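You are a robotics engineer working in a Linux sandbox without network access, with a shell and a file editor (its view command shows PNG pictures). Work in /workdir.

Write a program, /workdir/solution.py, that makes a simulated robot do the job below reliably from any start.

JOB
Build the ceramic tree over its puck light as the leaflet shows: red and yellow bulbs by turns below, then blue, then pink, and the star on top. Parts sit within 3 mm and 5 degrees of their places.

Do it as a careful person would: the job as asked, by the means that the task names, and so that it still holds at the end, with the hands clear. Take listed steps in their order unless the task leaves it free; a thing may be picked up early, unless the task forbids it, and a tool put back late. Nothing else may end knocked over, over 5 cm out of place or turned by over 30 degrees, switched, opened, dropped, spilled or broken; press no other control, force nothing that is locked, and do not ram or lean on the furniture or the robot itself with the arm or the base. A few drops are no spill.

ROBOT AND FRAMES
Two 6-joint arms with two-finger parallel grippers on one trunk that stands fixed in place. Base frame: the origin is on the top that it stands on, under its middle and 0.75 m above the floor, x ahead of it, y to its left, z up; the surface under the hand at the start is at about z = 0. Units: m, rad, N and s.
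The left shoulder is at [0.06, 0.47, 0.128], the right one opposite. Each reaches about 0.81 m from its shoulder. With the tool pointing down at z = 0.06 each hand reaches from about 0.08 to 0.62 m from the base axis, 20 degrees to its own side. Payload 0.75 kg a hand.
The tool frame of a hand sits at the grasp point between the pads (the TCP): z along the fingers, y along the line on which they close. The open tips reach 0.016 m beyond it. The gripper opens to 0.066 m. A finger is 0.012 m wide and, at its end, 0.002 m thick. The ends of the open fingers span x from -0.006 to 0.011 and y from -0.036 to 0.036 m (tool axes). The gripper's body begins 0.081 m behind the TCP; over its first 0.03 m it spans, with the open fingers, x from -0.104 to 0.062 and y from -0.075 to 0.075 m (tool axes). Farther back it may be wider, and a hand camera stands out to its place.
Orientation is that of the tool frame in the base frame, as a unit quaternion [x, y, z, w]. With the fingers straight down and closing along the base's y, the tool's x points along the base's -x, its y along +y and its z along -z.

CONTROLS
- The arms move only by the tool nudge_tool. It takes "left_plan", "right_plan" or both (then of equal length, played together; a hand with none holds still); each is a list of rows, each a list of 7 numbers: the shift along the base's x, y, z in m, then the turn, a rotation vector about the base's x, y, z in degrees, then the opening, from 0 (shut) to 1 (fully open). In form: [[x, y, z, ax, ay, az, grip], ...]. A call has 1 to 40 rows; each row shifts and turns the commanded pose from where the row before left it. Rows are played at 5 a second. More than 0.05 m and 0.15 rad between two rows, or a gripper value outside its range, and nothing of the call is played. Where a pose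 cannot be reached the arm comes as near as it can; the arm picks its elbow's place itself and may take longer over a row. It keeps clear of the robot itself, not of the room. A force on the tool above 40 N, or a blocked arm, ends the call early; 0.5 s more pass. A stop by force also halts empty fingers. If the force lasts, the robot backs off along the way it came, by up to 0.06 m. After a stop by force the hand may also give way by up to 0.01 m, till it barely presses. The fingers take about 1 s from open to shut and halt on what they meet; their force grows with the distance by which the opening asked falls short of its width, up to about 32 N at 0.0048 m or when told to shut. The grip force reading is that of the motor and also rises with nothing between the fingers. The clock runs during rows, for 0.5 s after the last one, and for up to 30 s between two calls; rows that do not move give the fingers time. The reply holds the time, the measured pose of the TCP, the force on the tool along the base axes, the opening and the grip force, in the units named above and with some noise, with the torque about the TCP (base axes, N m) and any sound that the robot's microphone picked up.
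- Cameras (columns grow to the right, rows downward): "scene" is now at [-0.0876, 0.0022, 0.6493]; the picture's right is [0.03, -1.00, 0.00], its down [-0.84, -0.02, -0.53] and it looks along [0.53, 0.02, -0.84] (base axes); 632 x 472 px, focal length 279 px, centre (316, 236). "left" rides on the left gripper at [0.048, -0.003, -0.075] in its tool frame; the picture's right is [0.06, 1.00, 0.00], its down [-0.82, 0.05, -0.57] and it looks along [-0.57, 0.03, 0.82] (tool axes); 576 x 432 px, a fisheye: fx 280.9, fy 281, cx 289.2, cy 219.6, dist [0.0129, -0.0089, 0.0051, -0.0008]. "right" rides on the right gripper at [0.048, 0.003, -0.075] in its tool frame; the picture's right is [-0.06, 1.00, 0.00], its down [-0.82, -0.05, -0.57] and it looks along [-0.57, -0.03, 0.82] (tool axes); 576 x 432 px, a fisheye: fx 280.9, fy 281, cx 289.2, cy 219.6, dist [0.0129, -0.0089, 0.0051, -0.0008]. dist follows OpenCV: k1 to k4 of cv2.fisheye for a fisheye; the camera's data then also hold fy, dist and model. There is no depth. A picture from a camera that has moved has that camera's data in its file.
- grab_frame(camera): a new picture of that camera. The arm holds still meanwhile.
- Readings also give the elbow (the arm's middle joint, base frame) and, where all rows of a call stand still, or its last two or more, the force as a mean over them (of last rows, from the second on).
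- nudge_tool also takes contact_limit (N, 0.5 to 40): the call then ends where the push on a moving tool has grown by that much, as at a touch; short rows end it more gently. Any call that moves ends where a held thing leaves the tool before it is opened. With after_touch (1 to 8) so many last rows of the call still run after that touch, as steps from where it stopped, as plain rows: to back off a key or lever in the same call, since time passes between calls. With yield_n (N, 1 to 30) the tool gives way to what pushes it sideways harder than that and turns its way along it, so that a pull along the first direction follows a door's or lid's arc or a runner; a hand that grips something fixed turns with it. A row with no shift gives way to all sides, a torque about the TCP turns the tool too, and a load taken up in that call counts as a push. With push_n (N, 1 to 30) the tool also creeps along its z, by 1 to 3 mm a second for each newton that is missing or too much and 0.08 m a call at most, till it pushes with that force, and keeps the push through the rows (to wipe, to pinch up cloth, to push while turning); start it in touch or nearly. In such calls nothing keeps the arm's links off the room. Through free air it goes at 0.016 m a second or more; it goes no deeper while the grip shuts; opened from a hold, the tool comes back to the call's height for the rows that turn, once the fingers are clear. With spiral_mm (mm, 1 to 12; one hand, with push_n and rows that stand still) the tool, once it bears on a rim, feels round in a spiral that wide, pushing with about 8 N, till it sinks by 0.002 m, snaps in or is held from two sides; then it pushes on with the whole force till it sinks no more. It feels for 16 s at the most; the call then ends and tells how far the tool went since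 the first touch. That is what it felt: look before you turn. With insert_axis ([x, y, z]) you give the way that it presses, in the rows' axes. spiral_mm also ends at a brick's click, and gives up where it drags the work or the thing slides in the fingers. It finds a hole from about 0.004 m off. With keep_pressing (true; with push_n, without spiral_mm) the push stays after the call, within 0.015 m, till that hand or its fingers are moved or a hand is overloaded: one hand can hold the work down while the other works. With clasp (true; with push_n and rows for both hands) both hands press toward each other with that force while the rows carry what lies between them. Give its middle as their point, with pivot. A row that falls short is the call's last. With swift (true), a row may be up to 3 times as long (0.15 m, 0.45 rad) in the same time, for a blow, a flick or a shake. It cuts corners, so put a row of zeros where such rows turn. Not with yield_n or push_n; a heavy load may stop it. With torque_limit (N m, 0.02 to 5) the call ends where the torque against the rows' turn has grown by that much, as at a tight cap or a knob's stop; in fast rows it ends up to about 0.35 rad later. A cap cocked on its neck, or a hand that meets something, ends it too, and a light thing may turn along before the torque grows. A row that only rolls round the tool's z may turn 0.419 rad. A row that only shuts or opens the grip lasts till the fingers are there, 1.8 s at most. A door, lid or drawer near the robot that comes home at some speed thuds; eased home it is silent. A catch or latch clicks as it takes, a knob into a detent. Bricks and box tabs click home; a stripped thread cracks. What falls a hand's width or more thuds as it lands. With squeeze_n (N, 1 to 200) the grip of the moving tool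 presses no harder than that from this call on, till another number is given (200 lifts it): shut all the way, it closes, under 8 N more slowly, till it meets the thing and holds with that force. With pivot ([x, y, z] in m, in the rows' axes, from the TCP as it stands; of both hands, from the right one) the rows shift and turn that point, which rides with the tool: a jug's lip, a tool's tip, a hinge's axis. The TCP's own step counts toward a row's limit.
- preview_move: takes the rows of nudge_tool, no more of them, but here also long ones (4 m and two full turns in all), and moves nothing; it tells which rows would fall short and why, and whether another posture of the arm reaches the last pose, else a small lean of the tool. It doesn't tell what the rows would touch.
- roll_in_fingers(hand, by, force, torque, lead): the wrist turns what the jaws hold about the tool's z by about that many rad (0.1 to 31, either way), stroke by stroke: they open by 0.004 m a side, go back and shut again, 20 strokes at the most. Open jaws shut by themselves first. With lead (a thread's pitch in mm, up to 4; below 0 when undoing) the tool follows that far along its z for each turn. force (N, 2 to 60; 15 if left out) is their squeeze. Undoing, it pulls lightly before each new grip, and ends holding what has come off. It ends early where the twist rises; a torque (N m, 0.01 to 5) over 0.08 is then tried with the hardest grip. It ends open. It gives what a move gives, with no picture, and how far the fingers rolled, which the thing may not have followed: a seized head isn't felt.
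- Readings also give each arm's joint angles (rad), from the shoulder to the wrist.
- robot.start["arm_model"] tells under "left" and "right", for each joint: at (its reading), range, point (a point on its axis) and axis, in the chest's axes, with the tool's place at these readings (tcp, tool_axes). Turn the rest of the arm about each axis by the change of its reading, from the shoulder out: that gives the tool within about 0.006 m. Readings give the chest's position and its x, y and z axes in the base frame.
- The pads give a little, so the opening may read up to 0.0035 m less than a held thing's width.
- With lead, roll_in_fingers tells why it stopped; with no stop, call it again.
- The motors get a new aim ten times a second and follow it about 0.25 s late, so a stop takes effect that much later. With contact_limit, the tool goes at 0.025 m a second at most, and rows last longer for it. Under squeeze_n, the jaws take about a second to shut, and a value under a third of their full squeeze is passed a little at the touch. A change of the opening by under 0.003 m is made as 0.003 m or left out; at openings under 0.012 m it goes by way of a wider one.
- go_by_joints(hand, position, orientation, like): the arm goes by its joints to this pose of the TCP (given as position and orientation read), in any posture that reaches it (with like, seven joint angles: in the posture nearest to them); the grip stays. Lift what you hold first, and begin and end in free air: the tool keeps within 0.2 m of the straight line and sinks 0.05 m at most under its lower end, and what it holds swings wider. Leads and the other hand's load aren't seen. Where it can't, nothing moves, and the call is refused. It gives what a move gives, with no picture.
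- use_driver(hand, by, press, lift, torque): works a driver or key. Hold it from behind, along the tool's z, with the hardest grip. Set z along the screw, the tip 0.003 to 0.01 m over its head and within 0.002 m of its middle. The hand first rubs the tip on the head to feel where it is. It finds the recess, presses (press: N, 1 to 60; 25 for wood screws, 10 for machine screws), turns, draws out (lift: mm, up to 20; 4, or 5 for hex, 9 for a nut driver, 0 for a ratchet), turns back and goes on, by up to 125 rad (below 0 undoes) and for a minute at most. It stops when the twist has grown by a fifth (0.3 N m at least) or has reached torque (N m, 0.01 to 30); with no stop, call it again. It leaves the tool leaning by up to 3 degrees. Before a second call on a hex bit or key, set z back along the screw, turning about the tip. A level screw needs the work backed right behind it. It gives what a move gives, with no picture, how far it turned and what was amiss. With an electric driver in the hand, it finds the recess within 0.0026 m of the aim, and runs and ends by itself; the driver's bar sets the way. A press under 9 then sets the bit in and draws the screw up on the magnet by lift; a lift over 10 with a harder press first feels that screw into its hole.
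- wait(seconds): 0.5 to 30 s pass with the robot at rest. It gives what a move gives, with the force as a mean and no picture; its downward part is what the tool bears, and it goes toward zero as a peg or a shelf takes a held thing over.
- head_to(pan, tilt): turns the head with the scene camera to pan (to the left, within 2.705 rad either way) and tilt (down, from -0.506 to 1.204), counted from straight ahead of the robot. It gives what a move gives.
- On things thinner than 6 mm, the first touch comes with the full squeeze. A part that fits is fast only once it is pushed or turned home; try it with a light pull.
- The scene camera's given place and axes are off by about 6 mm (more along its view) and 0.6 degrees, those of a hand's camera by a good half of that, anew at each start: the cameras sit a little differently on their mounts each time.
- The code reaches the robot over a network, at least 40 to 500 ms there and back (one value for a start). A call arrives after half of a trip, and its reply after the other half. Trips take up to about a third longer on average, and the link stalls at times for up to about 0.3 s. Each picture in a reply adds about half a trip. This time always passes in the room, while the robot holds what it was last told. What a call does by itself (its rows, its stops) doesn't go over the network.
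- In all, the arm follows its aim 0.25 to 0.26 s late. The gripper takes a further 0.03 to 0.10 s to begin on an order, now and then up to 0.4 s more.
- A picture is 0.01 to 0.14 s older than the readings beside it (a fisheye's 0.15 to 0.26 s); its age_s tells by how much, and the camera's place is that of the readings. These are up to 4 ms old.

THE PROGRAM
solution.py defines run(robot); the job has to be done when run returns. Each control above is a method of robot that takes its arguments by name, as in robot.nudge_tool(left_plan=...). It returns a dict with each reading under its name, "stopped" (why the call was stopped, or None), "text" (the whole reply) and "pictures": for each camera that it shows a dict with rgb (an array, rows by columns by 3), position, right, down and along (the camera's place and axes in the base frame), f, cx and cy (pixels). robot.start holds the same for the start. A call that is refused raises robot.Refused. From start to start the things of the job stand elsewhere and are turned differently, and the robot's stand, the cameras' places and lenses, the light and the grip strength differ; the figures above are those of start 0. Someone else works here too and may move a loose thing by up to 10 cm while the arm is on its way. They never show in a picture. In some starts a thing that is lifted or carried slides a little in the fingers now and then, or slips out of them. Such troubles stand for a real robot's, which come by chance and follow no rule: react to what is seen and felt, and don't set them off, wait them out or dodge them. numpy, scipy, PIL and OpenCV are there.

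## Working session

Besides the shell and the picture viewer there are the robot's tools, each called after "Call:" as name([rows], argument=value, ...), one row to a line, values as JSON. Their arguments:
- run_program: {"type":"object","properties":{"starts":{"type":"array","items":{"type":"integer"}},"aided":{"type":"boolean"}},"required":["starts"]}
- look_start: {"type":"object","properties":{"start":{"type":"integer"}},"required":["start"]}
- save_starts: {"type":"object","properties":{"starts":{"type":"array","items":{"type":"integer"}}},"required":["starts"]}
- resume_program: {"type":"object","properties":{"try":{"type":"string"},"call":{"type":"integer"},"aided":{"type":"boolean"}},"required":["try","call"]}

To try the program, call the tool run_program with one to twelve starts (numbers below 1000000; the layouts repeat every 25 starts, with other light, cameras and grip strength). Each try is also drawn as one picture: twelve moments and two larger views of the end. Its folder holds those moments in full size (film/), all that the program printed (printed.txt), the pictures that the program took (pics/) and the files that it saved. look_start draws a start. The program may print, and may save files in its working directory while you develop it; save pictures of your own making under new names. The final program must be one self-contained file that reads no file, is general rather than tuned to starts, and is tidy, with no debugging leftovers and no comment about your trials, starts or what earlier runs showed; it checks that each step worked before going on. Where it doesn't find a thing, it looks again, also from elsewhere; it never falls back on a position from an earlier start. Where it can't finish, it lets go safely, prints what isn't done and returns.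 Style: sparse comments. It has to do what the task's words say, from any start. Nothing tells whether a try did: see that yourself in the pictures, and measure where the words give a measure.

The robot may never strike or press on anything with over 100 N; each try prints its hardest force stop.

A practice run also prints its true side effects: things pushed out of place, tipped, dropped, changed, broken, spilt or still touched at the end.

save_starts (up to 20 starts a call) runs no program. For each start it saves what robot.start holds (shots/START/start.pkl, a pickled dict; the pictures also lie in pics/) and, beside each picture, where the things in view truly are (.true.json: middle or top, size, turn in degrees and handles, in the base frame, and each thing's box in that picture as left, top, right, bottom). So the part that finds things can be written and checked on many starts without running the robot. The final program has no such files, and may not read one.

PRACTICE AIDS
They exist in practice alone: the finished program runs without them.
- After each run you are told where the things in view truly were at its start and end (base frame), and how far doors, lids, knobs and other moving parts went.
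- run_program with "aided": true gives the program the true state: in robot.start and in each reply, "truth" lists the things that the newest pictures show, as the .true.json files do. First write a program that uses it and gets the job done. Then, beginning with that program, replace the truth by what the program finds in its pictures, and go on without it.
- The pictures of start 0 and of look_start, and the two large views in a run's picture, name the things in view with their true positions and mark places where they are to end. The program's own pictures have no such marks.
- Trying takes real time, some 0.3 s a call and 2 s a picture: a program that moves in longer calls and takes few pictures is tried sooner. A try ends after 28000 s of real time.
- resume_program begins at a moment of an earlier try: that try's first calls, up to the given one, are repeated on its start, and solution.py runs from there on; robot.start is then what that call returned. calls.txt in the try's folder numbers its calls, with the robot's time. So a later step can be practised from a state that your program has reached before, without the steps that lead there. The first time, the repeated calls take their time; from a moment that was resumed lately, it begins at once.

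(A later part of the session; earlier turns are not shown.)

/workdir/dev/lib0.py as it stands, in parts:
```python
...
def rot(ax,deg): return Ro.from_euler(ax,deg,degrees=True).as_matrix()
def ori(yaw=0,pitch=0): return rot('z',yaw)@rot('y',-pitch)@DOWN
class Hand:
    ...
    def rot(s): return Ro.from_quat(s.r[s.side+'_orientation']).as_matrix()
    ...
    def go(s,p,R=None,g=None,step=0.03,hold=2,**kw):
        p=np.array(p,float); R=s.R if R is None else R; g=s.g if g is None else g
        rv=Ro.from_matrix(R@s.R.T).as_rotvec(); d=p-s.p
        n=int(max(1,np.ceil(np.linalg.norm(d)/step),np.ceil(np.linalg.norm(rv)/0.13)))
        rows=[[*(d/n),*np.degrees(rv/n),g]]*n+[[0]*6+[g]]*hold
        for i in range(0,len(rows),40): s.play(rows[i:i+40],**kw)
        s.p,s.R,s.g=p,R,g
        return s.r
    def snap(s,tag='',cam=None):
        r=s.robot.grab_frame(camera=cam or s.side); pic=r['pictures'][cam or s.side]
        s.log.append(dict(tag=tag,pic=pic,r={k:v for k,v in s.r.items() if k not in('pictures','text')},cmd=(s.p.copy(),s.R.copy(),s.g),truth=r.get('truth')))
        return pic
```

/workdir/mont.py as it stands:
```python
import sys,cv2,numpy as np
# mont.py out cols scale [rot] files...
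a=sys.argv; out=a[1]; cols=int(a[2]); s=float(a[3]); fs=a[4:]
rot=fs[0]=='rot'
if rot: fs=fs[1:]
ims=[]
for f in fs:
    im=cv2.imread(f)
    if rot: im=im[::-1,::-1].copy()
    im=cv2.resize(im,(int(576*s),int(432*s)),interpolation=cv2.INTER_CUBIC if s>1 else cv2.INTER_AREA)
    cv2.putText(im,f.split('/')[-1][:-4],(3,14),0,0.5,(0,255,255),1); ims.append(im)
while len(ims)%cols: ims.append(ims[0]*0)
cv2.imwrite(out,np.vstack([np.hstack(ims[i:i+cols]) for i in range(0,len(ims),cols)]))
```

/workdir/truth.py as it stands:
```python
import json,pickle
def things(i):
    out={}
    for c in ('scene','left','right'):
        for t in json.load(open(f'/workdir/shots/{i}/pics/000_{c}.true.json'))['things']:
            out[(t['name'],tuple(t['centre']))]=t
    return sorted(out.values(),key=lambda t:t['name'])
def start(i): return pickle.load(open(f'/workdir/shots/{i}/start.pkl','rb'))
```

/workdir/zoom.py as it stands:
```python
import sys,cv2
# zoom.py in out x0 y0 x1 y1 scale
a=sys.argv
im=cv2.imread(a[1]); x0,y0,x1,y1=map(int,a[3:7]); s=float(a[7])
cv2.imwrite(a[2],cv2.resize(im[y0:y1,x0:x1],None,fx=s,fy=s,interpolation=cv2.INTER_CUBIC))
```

View /workdir/v/a.png

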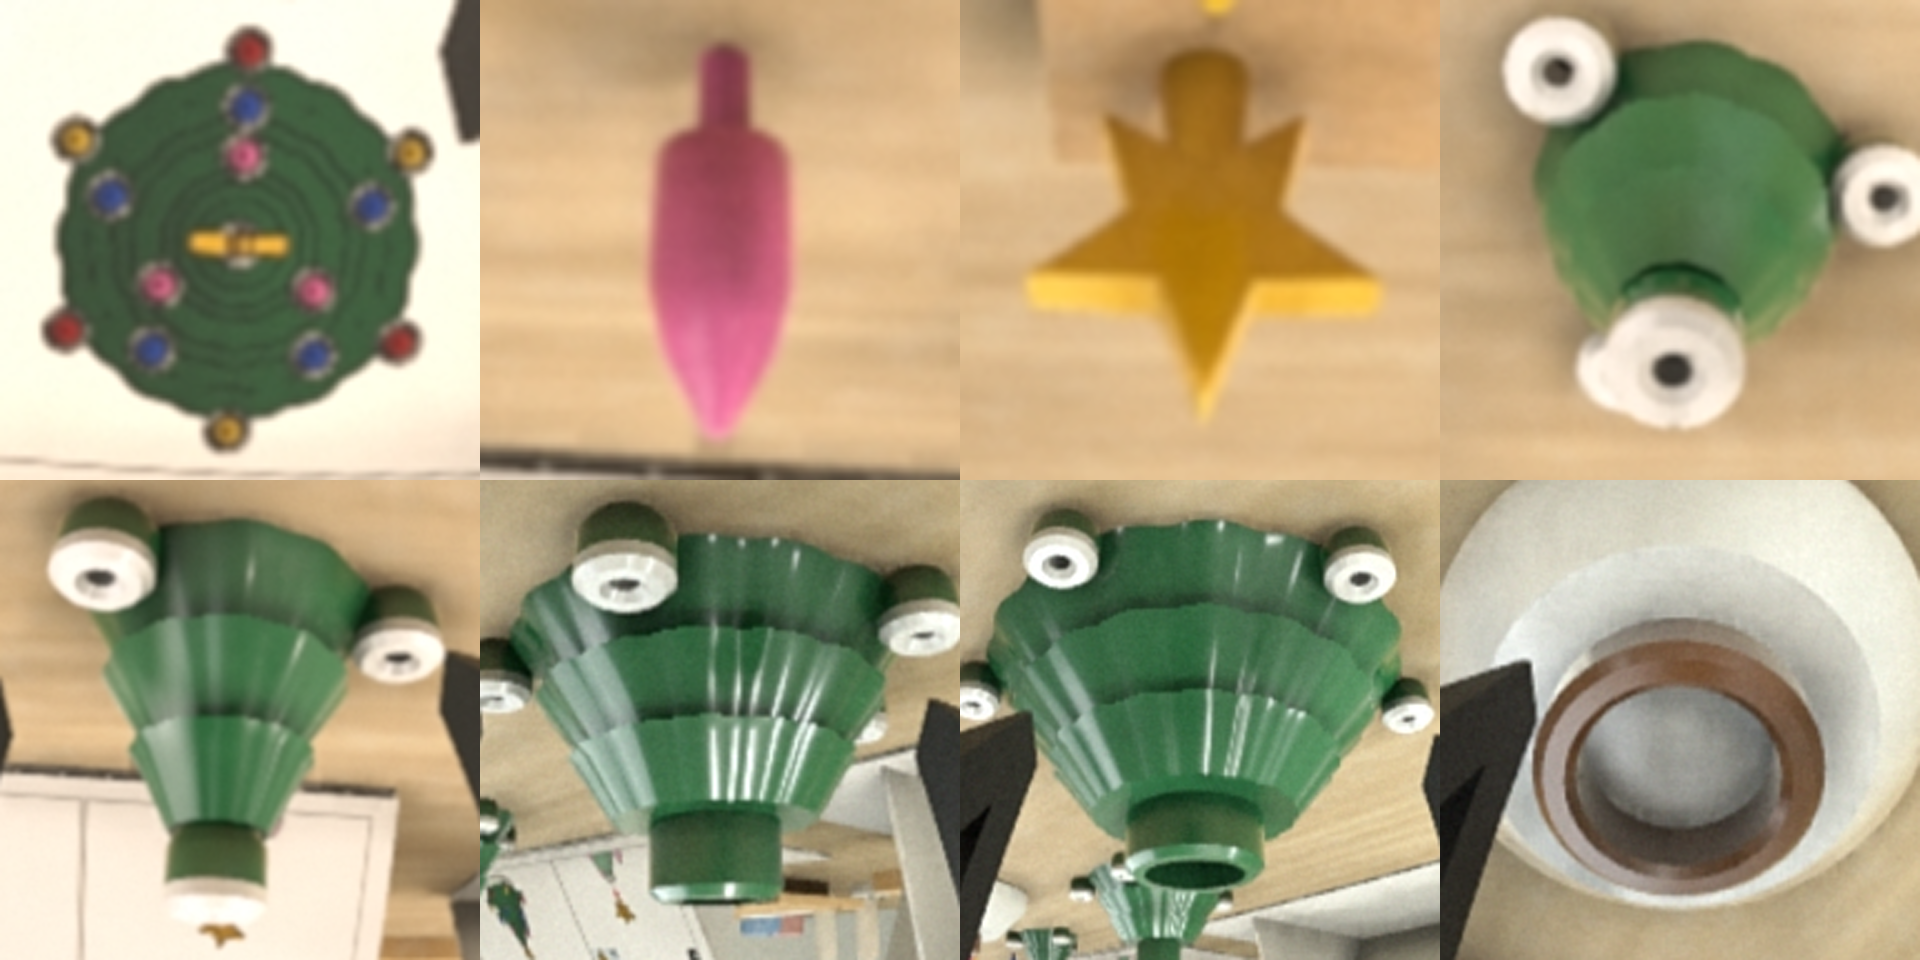

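```bash
cd /workdir
cat > dev/cam.py <<'E'
import numpy as np, cv2
from scipy.spatial.transform import Rotation as Ro
class Cam:
    def __init__(s,pic):
        s.rgb=pic['rgb']; s.p=np.array(pic['position'],float)
        s.R=Ro.from_matrix(np.array([pic['right'],pic['down'],pic['along']],float).T).as_matrix()
        s.f=np.array([pic['f'],pic.get('fy',pic['f'])]); s.c=np.array([pic['cx'],pic['cy']])
        s.k=np.array(pic['dist']) if pic.get('model')=='fisheye' else None
    def pix(s,d):
        if s.k is None: return s.c+s.f*d[...,:2]/d[...,2:]
        r=np.hypot(d[...,0],d[...,1])+1e-12; t=np.arctan2(r,d[...,2]); t2=t*t; k=s.k
        return s.c+s.f*d[...,:2]*(t*(1+t2*(k[0]+t2*(k[1]+t2*(k[2]+t2*k[3]))))/r)[...,None]
    def ray(s,uv):
        m=(np.asarray(uv,float)-s.c)/s.f
        if s.k is None:
            d=np.concatenate([m,np.ones_like(m[...,:1])],-1); return d/np.linalg.norm(d,axis=-1,keepdims=True)
        r=np.linalg.norm(m,axis=-1,keepdims=True)+1e-12; t=r.copy(); k=s.k
        for _ in range(5):
            t2=t*t; t=r/(1+t2*(k[0]+t2*(k[1]+t2*(k[2]+t2*k[3]))))
        return np.concatenate([m/r*np.sin(t),np.cos(t)],-1)
    def proj(s,X): return s.pix((np.asarray(X,float)-s.p)@s.R)
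    def onplane(s,uv,z):
        d=s.ray(uv)@s.R.T; return s.p+d*((z-s.p[2])/d[...,2:])
E
cat > dev/ba1.py <<'E'
import sys; sys.path.insert(0,'/workdir/dev')
from cam import *
import pickle
from scipy import ndimage as ni
from scipy.optimize import least_squares
def holes(rgb):
    g=rgb.astype('f4').min(2)
    cl=cv2.morphologyEx(g,cv2.MORPH_CLOSE,cv2.getStructuringElement(cv2.MORPH_ELLIPSE,(21,21)))
    d=cl-g
    out=[]
    lab,n=ni.label((d>70)&(cl>185))
    for i,sl in enumerate(ni.find_objects(lab)):
        m=lab==i+1; a=m.sum()
        if a<6 or a>330: continue
        ring=ni.binary_dilation(m,iterations=4)&~ni.binary_dilation(m,iterations=2)
        if np.percentile(g[ring],10)<150: continue
        mm=ni.binary_dilation(m,iterations=2)
        top=np.median(g[ring]); lo=g[m].min(); w=np.clip((0.7*top+0.3*lo-g)/(0.4*(top-lo)),0,1)*mm
        y,x=ni.center_of_mass(w); out.append((x,y,w.sum()))
    return np.array(out).reshape(-1,3)
if __name__=='__main__':
    L,R=pickle.load(open('/workdir/runs/005_start0/survey.pkl','rb'))
    for j,e in enumerate(L+R[6:]):
        c=Cam(e['pic']); h=holes(c.rgb)
        P=c.onplane(h[:,:2],0.014)
        print(j,[(round(p[0],3),round(p[1],3),int(a)) for p,a in zip(P.tolist(),h[:,2])])
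E
python3 dev/ba1.py
```

```text
0 [(0.182, 0.307, 29), (0.242, 0.359, 29), (0.197, 0.228, 30), (0.316, 0.334, 22), (0.274, 0.203, 21), (0.332, 0.257, 19), (0.369, 0.106, 10), (0.426, 0.141, 10), (0.653, -0.392, 188), (0.666, -0.244, 24), (0.767, -0.271, 18), (0.772, -0.403, 11), (0.939, -0.496, 179), (0.928, -0.676, 149), (0.925, -0.868, 87)]
1 [(0.185, 0.311, 53), (0.243, 0.363, 49), (0.201, 0.231, 46), (0.317, 0.339, 36), (0.278, 0.207, 29), (0.335, 0.262, 28), (0.376, 0.11, 8), (0.432, 0.146, 7), (0.526, 0.08, 35), (0.613, -0.18, 47), (0.702, -0.44, 186), (0.737, -0.714, 173), (0.718, -0.284, 21), (0.877, -0.363, 16), (0.88, -0.517, 5)]
2 [(0.185, 0.312, 37), (0.201, 0.233, 53), (0.243, 0.364, 47), (0.278, 0.209, 44), (0.317, 0.34, 35), (0.335, 0.264, 30)]
3 [(0.243, 0.362, 60), (0.317, 0.339, 53), (0.184, 0.309, 49), (0.277, 0.205, 33), (0.374, 0.108, 11), (0.389, 0.036, 7), (0.7, -0.463, 161)]
4 [(0.197, 0.307, 51), (0.256, 0.366, 45), (0.218, 0.215, 12), (0.334, 0.34, 10), (1.362, -1.852, 111), (1.106, -0.748, 14), (2.18, -1.754, 12), (2.565, -2.609, 12), (-4.091, 7.938, 55), (-4.992, 6.107, 103), (-2.955, 5.19, 48), (-4.703, 6.855, 99), (-0.842, 1.957, 13), (-1.233, 1.76, 12), (-0.5, 1.452, 57), (-0.598, 1.319, 33), (-0.492, 1.305, 64), (-0.537, 1.102, 60), (-0.347, 1.12, 11), (-0.379, 1.067, 11), (-0.4, 1.004, 9), (-0.319, 0.955, 15), (-0.34, 0.914, 29)]
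5 [(0.184, 0.31, 34), (0.243, 0.362, 38), (0.317, 0.338, 34), (0.276, 0.207, 31), (0.334, 0.261, 29), (0.371, 0.112, 13), (0.428, 0.147, 10), (0.386, 0.043, 9), (0.478, 0.1, 7)]
6 [(0.36, 0.109, 35), (0.418, 0.139, 33), (0.371, 0.042, 32), (0.465, 0.093, 31), (0.436, 0.032, 37), (0.499, -0.178, 9), (0.619, -0.205, 60), (0.692, -0.201, 44), (0.691, -0.328, 27), (0.817, -0.786, 151), (1.06, -0.46, 46), (0.908, -0.725, 6), (0.932, -0.682, 7), (1.06, -0.689, 45), (1.064, -0.742, 24), (1.047, -0.93, 8)]
7 [(0.362, 0.111, 71), (0.42, 0.142, 65), (0.373, 0.044, 65), (0.467, 0.097, 48), (0.44, 0.036, 45), (0.648, -0.229, 73), (0.77, -0.264, 51), (0.751, -0.376, 11), (0.778, -0.43, 29), (1.004, -0.292, 21)]
8 [(0.372, 0.117, 62), (0.427, 0.153, 27), (0.625, -0.184, 82), (0.829, -0.629, 247), (0.857, -0.422, 35), (1.845, -1.205, 28), (2.176, -2.014, 16), (-1.51, 3.713, 95), (8.812, -14.77, 30), (-0.883, 2.093, 90), (-1.207, 2.149, 201), (-0.175, 0.973, 21), (-0.191, 0.869, 11), (-0.208, 0.871, 8), (-0.027, 0.751, 93), (-0.287, 0.671, 23), (-0.019, 0.644, 122), (-0.062, 0.615, 72), (0.044, 0.569, 14), (-0.031, 0.484, 133), (0.032, 0.516, 14), (0.027, 0.464, 12), (0.062, 0.475, 11), (0.06, 0.462, 26), (0.027, 0.452, 5), (0.016, 0.404, 12), (0.063, 0.444, 8), (0.054, 0.426, 36), (0.05, 0.401, 17)]
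9 [(0.374, 0.118, 40), (0.427, 0.156, 15), (0.392, 0.043, 9), (0.636, -0.194, 69), (0.963, -0.836, 235), (1.014, -0.593, 34), (126.474, -114.595, 27), (-7.306, 9.183, 16), (-1.208, 2.852, 25), (-0.343, 1.449, 81), (-0.254, 1.089, 91), (-0.324, 1.009, 190), (-0.323, 0.814, 246), (0.003, 0.683, 21), (-0.015, 0.619, 8), (0.079, 0.573, 86), (-0.038, 0.553, 16), (-0.05, 0.484, 23), (0.083, 0.505, 111), (0.058, 0.479, 66), (0.12, 0.462, 16), (0.075, 0.396, 119), (0.112, 0.424, 13), (0.108, 0.388, 13), (0.13, 0.399, 8), (0.129, 0.39, 19), (0.13, 0.378, 9), (0.125, 0.364, 30), (0.102, 0.345, 12)]
10 [(0.356, 0.11, 30), (0.412, 0.138, 20), (0.367, 0.046, 34), (0.43, 0.036, 18), (0.448, -0.114, 15), (0.427, -0.174, 11), (0.513, -0.199, 10), (0.618, -0.173, 81), (0.71, -0.265, 38), (1.195, -0.5, 51), (0.834, -0.617, 249), (1.024, -0.525, 9), (1.213, -0.554, 41), (0.989, -0.569, 8)]
11 [(0.354, 0.113, 42), (0.365, 0.05, 51), (0.427, 0.04, 27), (0.449, -0.107, 12), (0.431, -0.168, 9), (0.558, -0.14, 187), (0.799, -0.303, 43), (0.563, -0.44, 13)]
12 [(0.425, -0.162, 63), (0.452, -0.105, 64), (0.448, 0.052, 22), (0.484, 0.116, 12), (0.487, -0.147, 92), (0.618, -0.152, 238), (0.71, -0.227, 122), (0.694, -0.205, 13), (0.697, -0.2, 18), (0.744, -0.09, 122), (1.105, -0.588, 22), (1.256, -0.632, 23)]
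13 [(0.416, -0.166, 63), (0.444, -0.112, 31), (0.73, -0.163, 80), (1.285, -0.352, 74), (1.11, -0.277, 12), (1.12, -0.27, 15), (1.643, -0.013, 83), (-0.432, 0.238, 14), (-0.283, 0.137, 14), (-0.315, 0.109, 15), (-0.09, -0.027, 57), (-0.095, -0.049, 67), (-0.12, -0.061, 22), (-0.068, -0.162, 57), (0.125, -0.024, 28), (0.123, -0.034, 44), (0.146, -0.046, 19), (0.126, -0.087, 31), (0.146, -0.056, 19), (0.147, -0.064, 47), (0.128, -0.097, 13), (0.127, -0.145, 19), (0.148, -0.074, 27), (0.144, -0.1, 43), (0.143, -0.111, 21), (0.142, -0.118, 8), (0.142, -0.124, 6), (0.141, -0.131, 14), (0.141, -0.139, 16)]
14 [(0.67, -0.124, 168), (0.933, 0.039, 75), (0.864, -0.158, 98), (0.828, -0.134, 17)]
15 [(0.56, -0.154, 244), (0.936, -0.063, 107), (-1.155, -0.771, 51), (-2.048, -0.489, 53), (-0.018, -0.188, 11), (0.004, -0.216, 14), (0.073, -0.299, 39), (0.065, -0.173, 27), (0.062, -0.183, 27), (0.067, -0.24, 47), (0.065, -0.25, 49), (0.114, -0.28, 40), (0.121, -0.216, 223), (0.139, -0.257, 252), (0.158, -0.163, 20), (0.158, -0.169, 23), (0.158, -0.267, 14), (0.158, -0.2, 26), (0.157, -0.205, 42), (0.158, -0.234, 27), (0.159, -0.239, 11), (0.166, -0.262, 8), (0.166, -0.204, 6), (0.166, -0.256, 9)]
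16 [(0.779, -0.454, 74), (0.853, -0.115, 52), (0.795, -0.415, 15), (0.979, -0.644, 10), (0.939, -0.444, 196), (1.093, -0.698, 10)]
17 [(0.447, -0.161, 9), (0.939, -0.036, 35), (0.868, -0.365, 13)]
18 [(1.304, 0.083, 23), (1.096, -0.393, 95), (3.924, -1.063, 26), (8.56, -2.428, 30), (-2.345, 0.46, 20), (-1.317, -0.878, 25), (-1.298, -0.821, 26), (-1.99, -0.162, 39), (-1.831, -0.108, 32), (-1.512, -0.587, 16), (-1.459, -0.521, 21), (-0.619, -0.524, 144), (-0.45, -0.606, 156), (-0.563, -0.151, 13), (-0.583, -0.239, 12), (-0.477, -0.204, 11), (-0.483, -0.242, 13), (-0.374, -0.195, 15), (-0.33, -0.499, 17), (-0.369, -0.228, 17), (-0.263, -0.554, 17), (-0.35, -0.42, 29), (-0.257, -0.535, 23), (-0.345, -0.402, 23), (-0.358, -0.295, 20), (-0.362, -0.313, 22), (-0.26, -0.521, 23), (-0.263, -0.446, 16), (-0.272, -0.406, 15)]
19 [(0.425, -0.166, 18), (0.454, -0.107, 12), (0.488, -0.16, 10), (0.686, -0.426, 35), (0.69, -0.413, 16), (0.563, -0.148, 150), (0.634, -0.139, 75), (0.729, -0.183, 43), (0.76, -0.06, 48), (1.345, -0.212, 53), (1.343, -0.164, 59)]
20 [(0.411, -0.162, 20), (0.375, 0.057, 19), (0.439, 0.042, 16), (0.371, 0.128, 13), (0.631, 1.044, 77), (0.751, 1.152, 13)]
21 [(0.663, 0.469, 78)]
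22 []
23 [(0.54, -0.15, 66), (0.618, -0.163, 57), (0.567, 0.312, 22), (0.568, 0.962, 85)]
```

```bash
cd /workdir; cat > dev/ba2.py <<'E'
import sys; sys.path.insert(0,'/workdir/dev')
from ba1 import *
np.set_printoptions(precision=2,suppress=True,linewidth=160)
L,R=pickle.load(open('/workdir/runs/005_start0/survey.pkl','rb'))
def ring(c,r,n,yaw,z): a=np.radians(yaw)+np.arange(n)*2*np.pi/n; return np.c_[c[0]+r*np.cos(a),c[1]+r*np.sin(a),np.full(n,z)]
def pnp(c,P,h):
    W=c.onplane(h[:,:2],P[0,2]); D=np.linalg.norm(W[:,None]-P[None],axis=2)
    i=np.where(D.min(1)<0.025)[0]; j=D.argmin(1)[i]
    p0,R0=c.p.copy(),c.R.copy()
    def f(x):
        c.p=p0+x[:3]; c.R=Ro.from_rotvec(x[3:]).as_matrix()@R0
        return np.r_[(c.proj(P[j])-h[i,:2]).ravel(),x[:3]*2,x[3:]*.5]
    r=least_squares(f,np.zeros(6)); f(r.x)
    return r.x,len(i),np.sqrt(np.mean(r.fun[:-6]**2))
cams=[]
for j in (0,1,2,3,4,5,6,7):
    e=L[j]; c=Cam(e['pic']); h=holes(c.rgb)
    P=ring([0.265,0.294],0.0805,6,-111+90+60-60,0.014) if j<6 else ring([0.42,0.092],0.0575,5,-82+90,0.014)
    if j<6: P=ring([0.265,0.294],0.0805,6,-21,0.014)
    else: P=ring([0.42,0.092],0.0575,5,8,0.014)
    x,n,rms=pnp(c,P,h); cams.append(c)
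    print(j,n,'rms %.2f'%rms,'dp',x[:3]*1000,'dR base',np.degrees(x[3:]),'q',e['r']['left_joint angles'])
if __name__=='__main__':
    # rectified views at several heights
    def rect(c,ctr,z,half=0.1,n=500):
        g=np.linspace(-half,half,n); X,Y=np.meshgrid(ctr[0]+g,ctr[1]-g)
        uv=c.proj(np.stack([X,Y,X*0+z],-1)).astype('f4'); return cv2.remap(c.rgb[...,::-1].copy(),uv[...,0],uv[...,1],cv2.INTER_CUBIC)
    cv2.imwrite('v/a.png',np.hstack([rect(cams[i],[0.265,0.294] if i<6 else [0.42,0.092],0.014) for i in (1,5,7)]))
E
python3 dev/ba2.py
```

```text
0 6 rms 0.14 dp [-0.03  0.81  4.04] dR base [ 2.83 -1.82 -2.38] q [0.709, -0.278, 0.0, 1.958, 0.0, 1.473, 0.014]
1 6 rms 0.10 dp [0.7  1.73 2.96] dR base [ 2.63 -1.61 -3.12] q [0.714, -0.244, 0.0, 2.183, 0.0, 1.189, 0.017]
2 6 rms 0.26 dp [-1.05 -0.58  1.7 ] dR base [ 2.89 -1.51 -3.04] q [0.717, -0.239, 0.0, 2.185, -0.007, 1.187, 0.716]
3 4 rms 0.06 dp [3.92 0.91 5.05] dR base [ 2.74 -1.41 -3.22] q [0.698, -0.236, 0.0, 2.185, 0.014, 1.189, -0.871]
4 3 rms 0.00 dp [-1.19  3.71  0.1 ] dR base [ 3.87 -1.02 -2.54] q [0.272, -1.068, 0.0, 2.84, 0.391, 0.853, -0.693]
5 5 rms 0.07 dp [ 2.49 -0.73  4.86] dR base [ 2.58 -0.95 -2.87] q [0.723, -0.038, 0.0, 1.916, -0.016, 1.607, -0.058]
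6 5 rms 0.15 dp [ 2.77 -2.05  4.89] dR base [ 2.88 -1.81 -1.51] q [0.81, 0.62, 0.0, 0.82, 0.0, 1.703, 0.023]
7 5 rms 0.11 dp [ 2.04 -0.52  3.07] dR base [ 2.67 -2.07 -2.17] q [0.81, 0.623, 0.0, 1.059, 0.0, 1.47, 0.023]
```

```bash
cd /workdir; cat > dev/kin.py <<'E'
import numpy as np
from scipy.spatial.transform import Rotation as Ro
def expm(v): return Ro.from_rotvec(v).as_matrix()
def logm(R): return Ro.from_matrix(R).as_rotvec()
class Chain:
    def __init__(s,start,side):
        m=start['arm_model'][side]; k=[0,1,3,4,5,6]; o=np.array(start['chest position'],float)
        s.q0=np.array(m['at'])[k]; s.lim=np.array(m['range'])[k]; s.pt=np.array(m['point'])[k]+o
        s.ax=np.array(m['axis'])[k]; s.ax/=np.linalg.norm(s.ax,axis=1,keepdims=True)
        s.tcp=np.array(m['tcp'])+o; s.R0=Ro.from_matrix(np.array(m['tool_axes']).T).as_matrix()
    def fk(s,q,full=False):
        E=Ro.from_rotvec(s.ax*(q-s.q0)[:,None]).as_matrix()
        R=np.eye(3); t=np.zeros(3); A=[];P=[]
        for i in range(6):
            A.append(R@s.ax[i]); P.append(R@s.pt[i]+t)
            t=t+R@(s.pt[i]-E[i]@s.pt[i]); R=R@E[i]
        p=R@s.tcp+t
        if full: return p,R@s.R0,np.array(A),np.array(P)
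        return p,R@s.R0
    def jac(s,q):
        p,R,A,P=s.fk(q,True); return p,R,np.vstack([np.cross(A,p-P).T,A.T])
    def ik(s,p,R,q):
        q=q.copy()
        for _ in range(30):
            p1,R1,J=s.jac(q); e=np.r_[p-p1,logm(R@R1.T)]
            if np.abs(e).max()<1e-7: break
            d=np.linalg.solve(J.T@J+1e-7*np.eye(6),J.T@e); q+=d*min(1,0.4/np.abs(d).max())
        return q
def qof(r,side): return np.array(r[side+'_joint angles'])[[0,1,3,4,5,6]]
E
python3 - <<'E'
import sys; sys.path.insert(0,'/workdir/dev')
from kin import *
from truth import *
np.set_printoptions(precision=4,suppress=True,linewidth=160)
L,R=pickle.load(open('/workdir/runs/005_start0/survey.pkl','rb'))
for side,D in (('left',L),('right',R)):
    c=Chain(start(0),side)
    E=[]
    for e in D:
        p,Rr=c.fk(qof(e['r'],side)); E.append(np.r_[(p-e['r'][side+'_position'])*1000,np.degrees(logm(Rr@Ro.from_quat(e['r'][side+'_orientation']).as_matrix().T))])
    print(np.mean(E,0),np.std(E,0))
    for e in D[:12]:
        q=qof(e['r'],side); print((c.ik(*e['cmd'][:2],q)-q)*1000)
E
cat dev/lib0.py dev/kin.py > solution.py; cat >> solution.py <<'E'
def run(robot):
    L,R=Hand(robot,'left'),Hand(robot,'right')
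    L.go([0.3,0.4,0.25],ori(0))
    c=Chain(robot.start,'right'); out=[]
    R.go([0.26,-0.12,0.12],ori(50),hold=5)
    q0=c.ik(R.p,R.R,qof(R.r,'right'))
    for j,amp in enumerate([0.03,0.03,0.03,0.06,0.06,0.06]):
        for a in [.5,1,1.5,1.3,1.1,.9,.7,.5,.3,.1,-.1,-.5,-1,-1,-1,-.8,-.6,-.4,-.2,0,.2,.5,0]:
            q=q0.copy(); q[j]+=a*amp
            R.go(*c.fk(q),hold=2)
            out.append((j,q,{k:v for k,v in R.r.items() if k.startswith('right_') or k=='time'}))
    pickle.dump((robot.start['arm_model'],out),open('fric.pkl','wb'))
E
```

```text
[ 0.0062 -0.0561  0.0043 -0.0041 -0.0277  0.0127] [0.2852 0.1589 0.4418 0.0564 0.0593 0.081 ]
[  0.4621  -9.3544   9.8312   0.0339 -11.0804  -3.5391]
[-4.5379 24.4382 -2.7087  0.0114 -7.3333 -6.5294]
[-7.6971 19.5061 -4.7747  7.5666 -5.5198 -7.7677]
[ 11.5346  16.2548  -4.5301 -14.6483  -7.6156   9.1292]
[ 39.7373  16.7778   0.4076 -28.7954 -23.5829  43.9267]
[  1.8018  15.3272 -12.2346  -4.7636   2.7687  -0.6128]
[ -0.1669  13.1729 -33.3777   0.0632  19.6011   0.5637]
[ -0.1669  -0.3614 -19.8946   0.0458  10.6523   0.5642]
[  2.0719 -21.3565 -10.8402   3.2765   8.1084  -7.4116]
[    8.0567    47.5404    87.6387 -2436.2153   160.0712  2433.4115]
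[ 24.434    5.453    0.      10.1295 -36.0592 -10.6171]
[  24.434    75.6268 -221.5917    9.1193   76.359    -8.625 ]
[-0.0009 -0.2151 -0.1489 -0.0114  0.0398 -0.0075] [0.2759 0.2547 0.3234 0.0423 0.0607 0.0688]
[  7.6254  10.8348  -3.352  -16.3949   7.5158  16.9553]
[ 14.5846  -7.0066  -5.1661 -25.1143  12.8359  32.3505]
[  1.2393  13.7016 -25.462   -2.5595  16.3996   2.2823]
[-1.5488 -5.3145 -8.7449  2.1939 -2.1712 -3.8982]
[  0.7031   7.3144 -21.6358   6.1391   9.4445  -7.7486]
[  5.023  -24.391  -10.3315   7.5402   8.2443  -4.8041]
[ -5.9452  12.8428 -25.5308   7.5866   9.7809 -10.0401]
[  0.1547 -24.33   -11.8995   9.2907   1.3232 -10.6976]
[ -6.241   -1.2971 -21.1752   7.5694   8.6205 -10.4726]
[ -2.8294 -17.221   -5.84     8.349   -4.7969  -4.8858]
[ -0.358  -11.3509 -22.3974   3.5256  10.9227  -7.5707]
[ 5.0723 -6.3456 -1.0915  2.4172 -6.3309 -1.1138]
```

Call:
run_program(starts=[0,5])

```text
start 0: the program ran to its end; ended at 218 s after 140 calls; force stops 0; side effects: none; picture: runs/006_start0/film.png
truly, at the start (base frame, m): puck light middle [0.191, -0.08, 0.018], turned 66.0 degrees; large tree tier middle [0.265, 0.294, 0.038], turned -111.0 degrees; red peg bulb middle [0.155, -0.265, 0.019], turned -27.0 degrees; yellow peg bulb middle [0.265, -0.369, 0.026], turned -90.0 degrees; red peg bulb middle [0.223, -0.201, 0.026], turned -90.0 degrees; yellow peg bulb middle [0.425, -0.279, 0.019], turned 86.0 degrees; red peg bulb middle [0.265, -0.243, 0.026], turned -90.0 degrees; yellow peg bulb middle [0.267, -0.148, 0.019], turned 176.0 degrees; medium tree tier middle [0.42, 0.092, 0.034], turned -82.0 degrees; blue peg bulb middle [0.223, -0.243, 0.026], turned -90.0 degrees; blue peg bulb middle [0.265, -0.327, 0.026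], turned -90.0 degrees; blue peg bulb middle [0.487, -0.291, 0.019], turned -43.0 degrees; blue peg bulb middle [0.265, -0.201, 0.026], turned -90.0 degrees; blue peg bulb middle [0.313, -0.458, 0.019], turned 1.0 degrees; small tree tier middle [0.457, -0.14, 0.034], turned 8.0 degrees; pink peg bulb middle [0.402, -0.234, 0.019], turned 164.0 degrees
truly, at the end (base frame, m): puck light middle [0.191, -0.08, 0.018], turned 66.0 degrees; large tree tier middle [0.265, 0.294, 0.038], turned -111.0 degrees; red peg bulb middle [0.155, -0.265, 0.019], turned -27.0 degrees; yellow peg bulb middle [0.265, -0.369, 0.026], turned -90.0 degrees; red peg bulb middle [0.223, -0.201, 0.026], turned -90.0 degrees; yellow peg bulb middle [0.425, -0.279, 0.019], turned 86.0 degrees; red peg bulb middle [0.265, -0.243, 0.026], turned -90.0 degrees; yellow peg bulb middle [0.267, -0.148, 0.019], turned 176.0 degrees; medium tree tier middle [0.42, 0.092, 0.034], turned -82.0 degrees; blue peg bulb middle [0.223, -0.243, 0.026], turned -90.0 degrees; blue peg bulb middle [0.265, -0.327, 0.026], turned -90.0 degrees; blue peg bulb middle [0.487, -0.291, 0.019], turned -43.0 degrees; blue peg bulb middle [0.265, -0.201, 0.026], turned -90.0 degrees; blue peg bulb middle [0.313, -0.458, 0.019], turned 1.0 degrees; small tree tier middle [0.457, -0.14, 0.034], turned 8.0 degrees; pink peg bulb middle [0.402, -0.234, 0.019], turned 164.0 degrees

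start 5: the program ran to its end; ended at 199 s after 140 calls; force stops 0; side effects: none; picture: runs/006_start5/film.png
truly, at the start (base frame, m): puck light middle [0.204, -0.033, 0.018], turned -6.0 degrees; large tree tier middle [0.217, 0.191, 0.038], turned 156.0 degrees; red peg bulb middle [0.273, -0.327, 0.026], turned -90.0 degrees; yellow peg bulb middle [0.315, -0.369, 0.026], turned -90.0 degrees; red peg bulb middle [0.271, -0.151, 0.019], turned 105.0 degrees; yellow peg bulb middle [0.357, -0.285, 0.026], turned -90.0 degrees; red peg bulb middle [0.315, -0.243, 0.026], turned -90.0 degrees; yellow peg bulb middle [0.357, -0.201, 0.026], turned -90.0 degrees; medium tree tier middle [0.42, 0.179, 0.034], turned -75.0 degrees; blue peg bulb middle [0.108, -0.255, 0.019], turned -153.0 degrees; blue peg bulb middle [0.315, -0.327, 0.026], turned -90.0 degrees; blue peg bulb middle [0.464, -0.267, 0.019], turned 61.0 degrees; blue peg bulb middle [0.315, -0.201, 0.026], turned -90.0 degrees; blue peg bulb middle [0.197, -0.42, 0.019], turned -35.0 degrees; small tree tier middle [0.481, -0.37, 0.034], turned 111.0 degrees; pink peg bulb middle [0.357, -0.243, 0.026], turned -90.0 degrees
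truly, at the end (base frame, m): puck light middle [0.204, -0.033, 0.018], turned -6.0 degrees; large tree tier middle [0.217, 0.191, 0.038], turned 156.0 degrees; red peg bulb middle [0.273, -0.327, 0.026], turned -90.0 degrees; yellow peg bulb middle [0.315, -0.369, 0.026], turned -90.0 degrees; red peg bulb middle [0.271, -0.151, 0.019], turned 105.0 degrees; yellow peg bulb middle [0.357, -0.285, 0.026], turned -90.0 degrees; red peg bulb middle [0.315, -0.243, 0.026], turned -90.0 degrees; yellow peg bulb middle [0.357, -0.201, 0.026], turned -90.0 degrees; medium tree tier middle [0.42, 0.179, 0.034], turned -75.0 degrees; blue peg bulb middle [0.108, -0.255, 0.019], turned -153.0 degrees; blue peg bulb middle [0.315, -0.327, 0.026], turned -90.0 degrees; blue peg bulb middle [0.464, -0.267, 0.019], turned 61.0 degrees; blue peg bulb middle [0.315, -0.201, 0.026], turned -90.0 degrees; blue peg bulb middle [0.197, -0.42, 0.019], turned -35.0 degrees; small tree tier middle [0.481, -0.37, 0.034], turned 111.0 degrees; pink peg bulb middle [0.357, -0.243, 0.026], turned -90.0 degrees
```

```bash
cd /workdir; ls runs
```

```text
002_start1
004_start0
005_start0
006_start0
006_start5
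```

```bash
cd /workdir; ls -l --time-style=full-iso runs/006_start0 runs/006_start5 | cut -c24-; python3 - <<'E'
import sys; sys.path.insert(0,'/workdir/dev')
from kin import *
from truth import *
from scipy.optimize import least_squares
try:
    import matplotlib; print('mpl ok')
except Exception as e: print(e)
np.set_printoptions(precision=1,suppress=True,linewidth=200)
for st in (0,5):
    am,out=pickle.load(open(f'runs/006_start{st}/fric.pkl','rb'))
    c=Chain(start(st),'right')
    Q=[]
    for j,q,r in out:
        qr=qof(r,'right'); p,R,J=c.jac(qr)
        A=np.vstack([np.eye(6)/0.0003,J[:3]/0.00005]); b=np.r_[np.zeros(6),(r['right_position']-p)/0.00005]
        Q.append(qr+np.linalg.lstsq(A,b,rcond=None)[0])
    Q=np.array(Q); C=np.array([o[1] for o in out]); q0=C[-1]
    print(st,q0*57.3)
    for j in range(6):
        sl=slice(j*23,j*23+23)
        if st==0 and j in(0,3): print('cmd ',(C[sl,j]-q0[j])*1000)
        print('err',j,(C[sl,j]-Q[sl,j])*1000)
E
```

```text
t    3046 1970-01-01 00:00:00.000000000 +0000 calls.txt
t    4096 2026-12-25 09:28:19.433569224 +0000 film
t 1360992 1970-01-01 00:00:00.000000000 +0000 film.png
t   78845 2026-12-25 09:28:01.808339281 +0000 fric.pkl
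t    4096 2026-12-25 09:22:49.098650464 +0000 pics
t       0 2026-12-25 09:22:49.074708657 +0000 printed.txt
t    3473 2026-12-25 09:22:48.543627197 +0000 solution.py



t    3040 1970-01-01 00:00:00.000000000 +0000 calls.txt
t    4096 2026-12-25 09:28:07.945568740 +0000 film
t 1388738 1970-01-01 00:00:00.000000000 +0000 film.png
t   78845 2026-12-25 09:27:49.468929895 +0000 fric.pkl
t    4096 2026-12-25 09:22:50.463051980 +0000 pics
t       0 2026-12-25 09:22:50.433970819 +0000 printed.txt
t    3473 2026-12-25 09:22:49.900933088 +0000 solution.py
No module named 'matplotlib'
0 [60.3 11.3 96.3  0.  72.5 10.2]
cmd  [ 15.  30.  45.  39.  33.  27.  21.  15.   9.   3.  -3. -15. -30. -30. -30. -24. -18. -12.  -6.   0.   6.  15.   0.]
err 0 [ 6.   2.8  3.4 -2.5 -6.2 -2.3 -4.6 -5.8 -7.2 -7.9 -2.8 -2.3 -4.8 -4.6 -4.4  1.4  1.3  0.7  0.1 -0.5  0.3 -1.1 -8.2]
err 1 [ 18.7  19.6  23.   16.4   9.7   3.4  -2.6  -7.4 -12.6 -18.3 -21.5 -25.  -21.9 -20.7 -20.1 -13.1  -6.9  -1.1   5.1  10.9  16.6  20.7   5.9]
err 2 [-13.1 -10.6 -10.8 -16.9 -21.7 -20.8 -16.3 -18.9 -17.6 -22.8 -24.4 -22.6 -24.6 -23.6 -21.1 -14.6 -14.9 -12.5  -8.1  -8.8 -12.  -13.1 -28.3]
cmd  [ 30.  60.  90.  78.  66.  54.  42.  30.  18.   6.  -6. -30. -60. -60. -60. -48. -36. -24. -12.   0.  12.  30.   0.]
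err 3 [ -1.3  -3.   -0.9  -9.1  -3.9  -6.8  -9.   -6.8  -5.9  -9.6  -3.9 -12.7  -5.9  -6.   -5.7  -5.8  -5.5  -6.9  -6.9  -5.   -5.    0.2  -6.7]
err 4 [11.7 13.5 12.8  9.   4.2  0.6  4.5  1.2  6.8  3.4 -0.1  7.3  3.5  3.6  3.6  3.8  9.2  8.7  8.5 10.1 16.4 13.8 -0.8]
err 5 [11.1  9.1  4.1  1.1  1.1 -3.9  0.1  6.1  1.1  4.1 -2.9  0.1  5.1  5.1  5.1 10.1  8.1 13.1 12.1 12.1 14.1  7.1 -1.9]
5 [60.3 11.3 96.3  0.  72.4 10.2]
err 0 [ 4.5  2.4  7.   1.6 -4.5 -3.4  0.1  2.3  1.1 -2.9 -0.3 -1.8  1.1  1.3  1.9  8.1  7.6  9.1  7.8  8.6  6.2  7.6 -2.2]
err 1 [ 13.4  12.7  15.6   9.8   3.8  -2.6  -8.7 -14.3 -20.2 -24.8 -22.8 -25.7 -24.  -23.  -22.7 -15.8  -9.4  -3.4   3.1   9.1  11.2  13.9  -1.2]
err 2 [  1.1  -3.   -2.5  -8.9 -10.6 -11.3 -12.  -11.6 -13.8 -19.5 -15.7 -10.4 -17.6 -16.1 -14.8  -9.   -5.9  -3.   -5.7  -1.9  -2.7  -4.6 -13.7]
err 3 [ -7.   -4.7  -3.6  -7.5  -9.1 -12.1  -9.9 -13.8 -11.7  -9.8 -12.9  -7.   -8.7  -8.6  -8.6  -7.7  -4.7  -6.6  -2.8  -6.7  -2.   -0.8  -9.9]
err 4 [ 6.3  5.8  6.7 -1.4 -3.   0.4  0.6 -5.1 -5.6 -5.5 -5.7 -6.5 -6.  -5.1 -5.1  8.4  1.3  6.5 13.1 11.3 11.3 16.8 -0.5]
err 5 [ 9.2 16.2 13.2  6.2  0.2  2.2  4.2  0.2  4.2  6.2 -2.8  3.2  5.2  5.2  5.2 10.2  6.2 13.2  9.2  3.2  8.2 11.2  2.2]
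```

```bash
cd /workdir; cat dev/lib0.py dev/kin.py > solution.py; cat >> solution.py <<'E'
def run(robot):
    L,R=Hand(robot,'left'),Hand(robot,'right')
    T={t['name'].split()[0]:np.array(t['centre']) for t in robot.start['truth'] if 'tier' in t['name']}
    rng=np.random.default_rng(1)
    R.go([0.3,-0.42,0.25],ori(0))
    def views(H,ch,c,n,z0):
        sh=ch.pt[1]; az=np.degrees(np.arctan2(c[1]-sh[1],c[0]-sh[0]))
        if np.hypot(*(c[:2]-sh[:2]))>0.60: return
        H.go([*H.p[:2],0.18]); H.go([c[0],c[1],0.18],ori(az))
        for i in range(n):
            yaw=az+[0,60,100,20,-50,-100,-20,10][i%8]; pitch=[0,0,0,20,0,0,-15,0][i%8]
            z=z0+[0.07,0,0.02,0.01,0.1,0,0.03,0.0][i%8]
            o=ori(yaw,pitch); p=np.array([c[0],c[1],z])+rot('z',yaw)@np.array([-0.02-0.08*np.tan(np.radians(pitch)),rng.uniform(-.015,.015),0])
            H.go(p,o,hold=3); H.snap('cal')
    cl,cr=Chain(robot.start,'left'),Chain(robot.start,'right')
    views(L,cl,T['large'],8,0.115); views(L,cl,T['medium'],7,0.11); views(L,cl,T['small'],3,0.11)
    L.go([*L.p[:2],0.2]); L.go([0.3,0.45,0.25],ori(0))
    views(R,cr,np.array([0.27,-0.285,0]),8,0.10); views(R,cr,T['small'],6,0.11); views(R,cr,T['medium'],3,0.11)
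    R.go([*R.p[:2],0.2])
    out=[]
    R.go([0.26,-0.12,0.12],ori(50),hold=3)
    q=cr.ik(R.p,R.R,qof(R.r,'right'))
    for d,n in [(0.04,1),(0.0015,12),(-0.05,1),(-0.0007,12)]:
        for i in range(n):
            q=q+d
            R.go(*cr.fk(q),hold=0 if n>1 else 3)
            out.append((d,q,{k:v for k,v in R.r.items() if k.startswith('right_') or k=='time'}))
    R.go(R.p,g=0.5,hold=5); R.snap('half'); R.go(R.p,g=0.2,hold=4); R.snap('fifth'); R.go(R.p,g=0.0,hold=4); R.snap('shut')
    pickle.dump((robot.start,L.log,R.log,out),open('cal.pkl','wb'))
E
```

```text
(no output)
```

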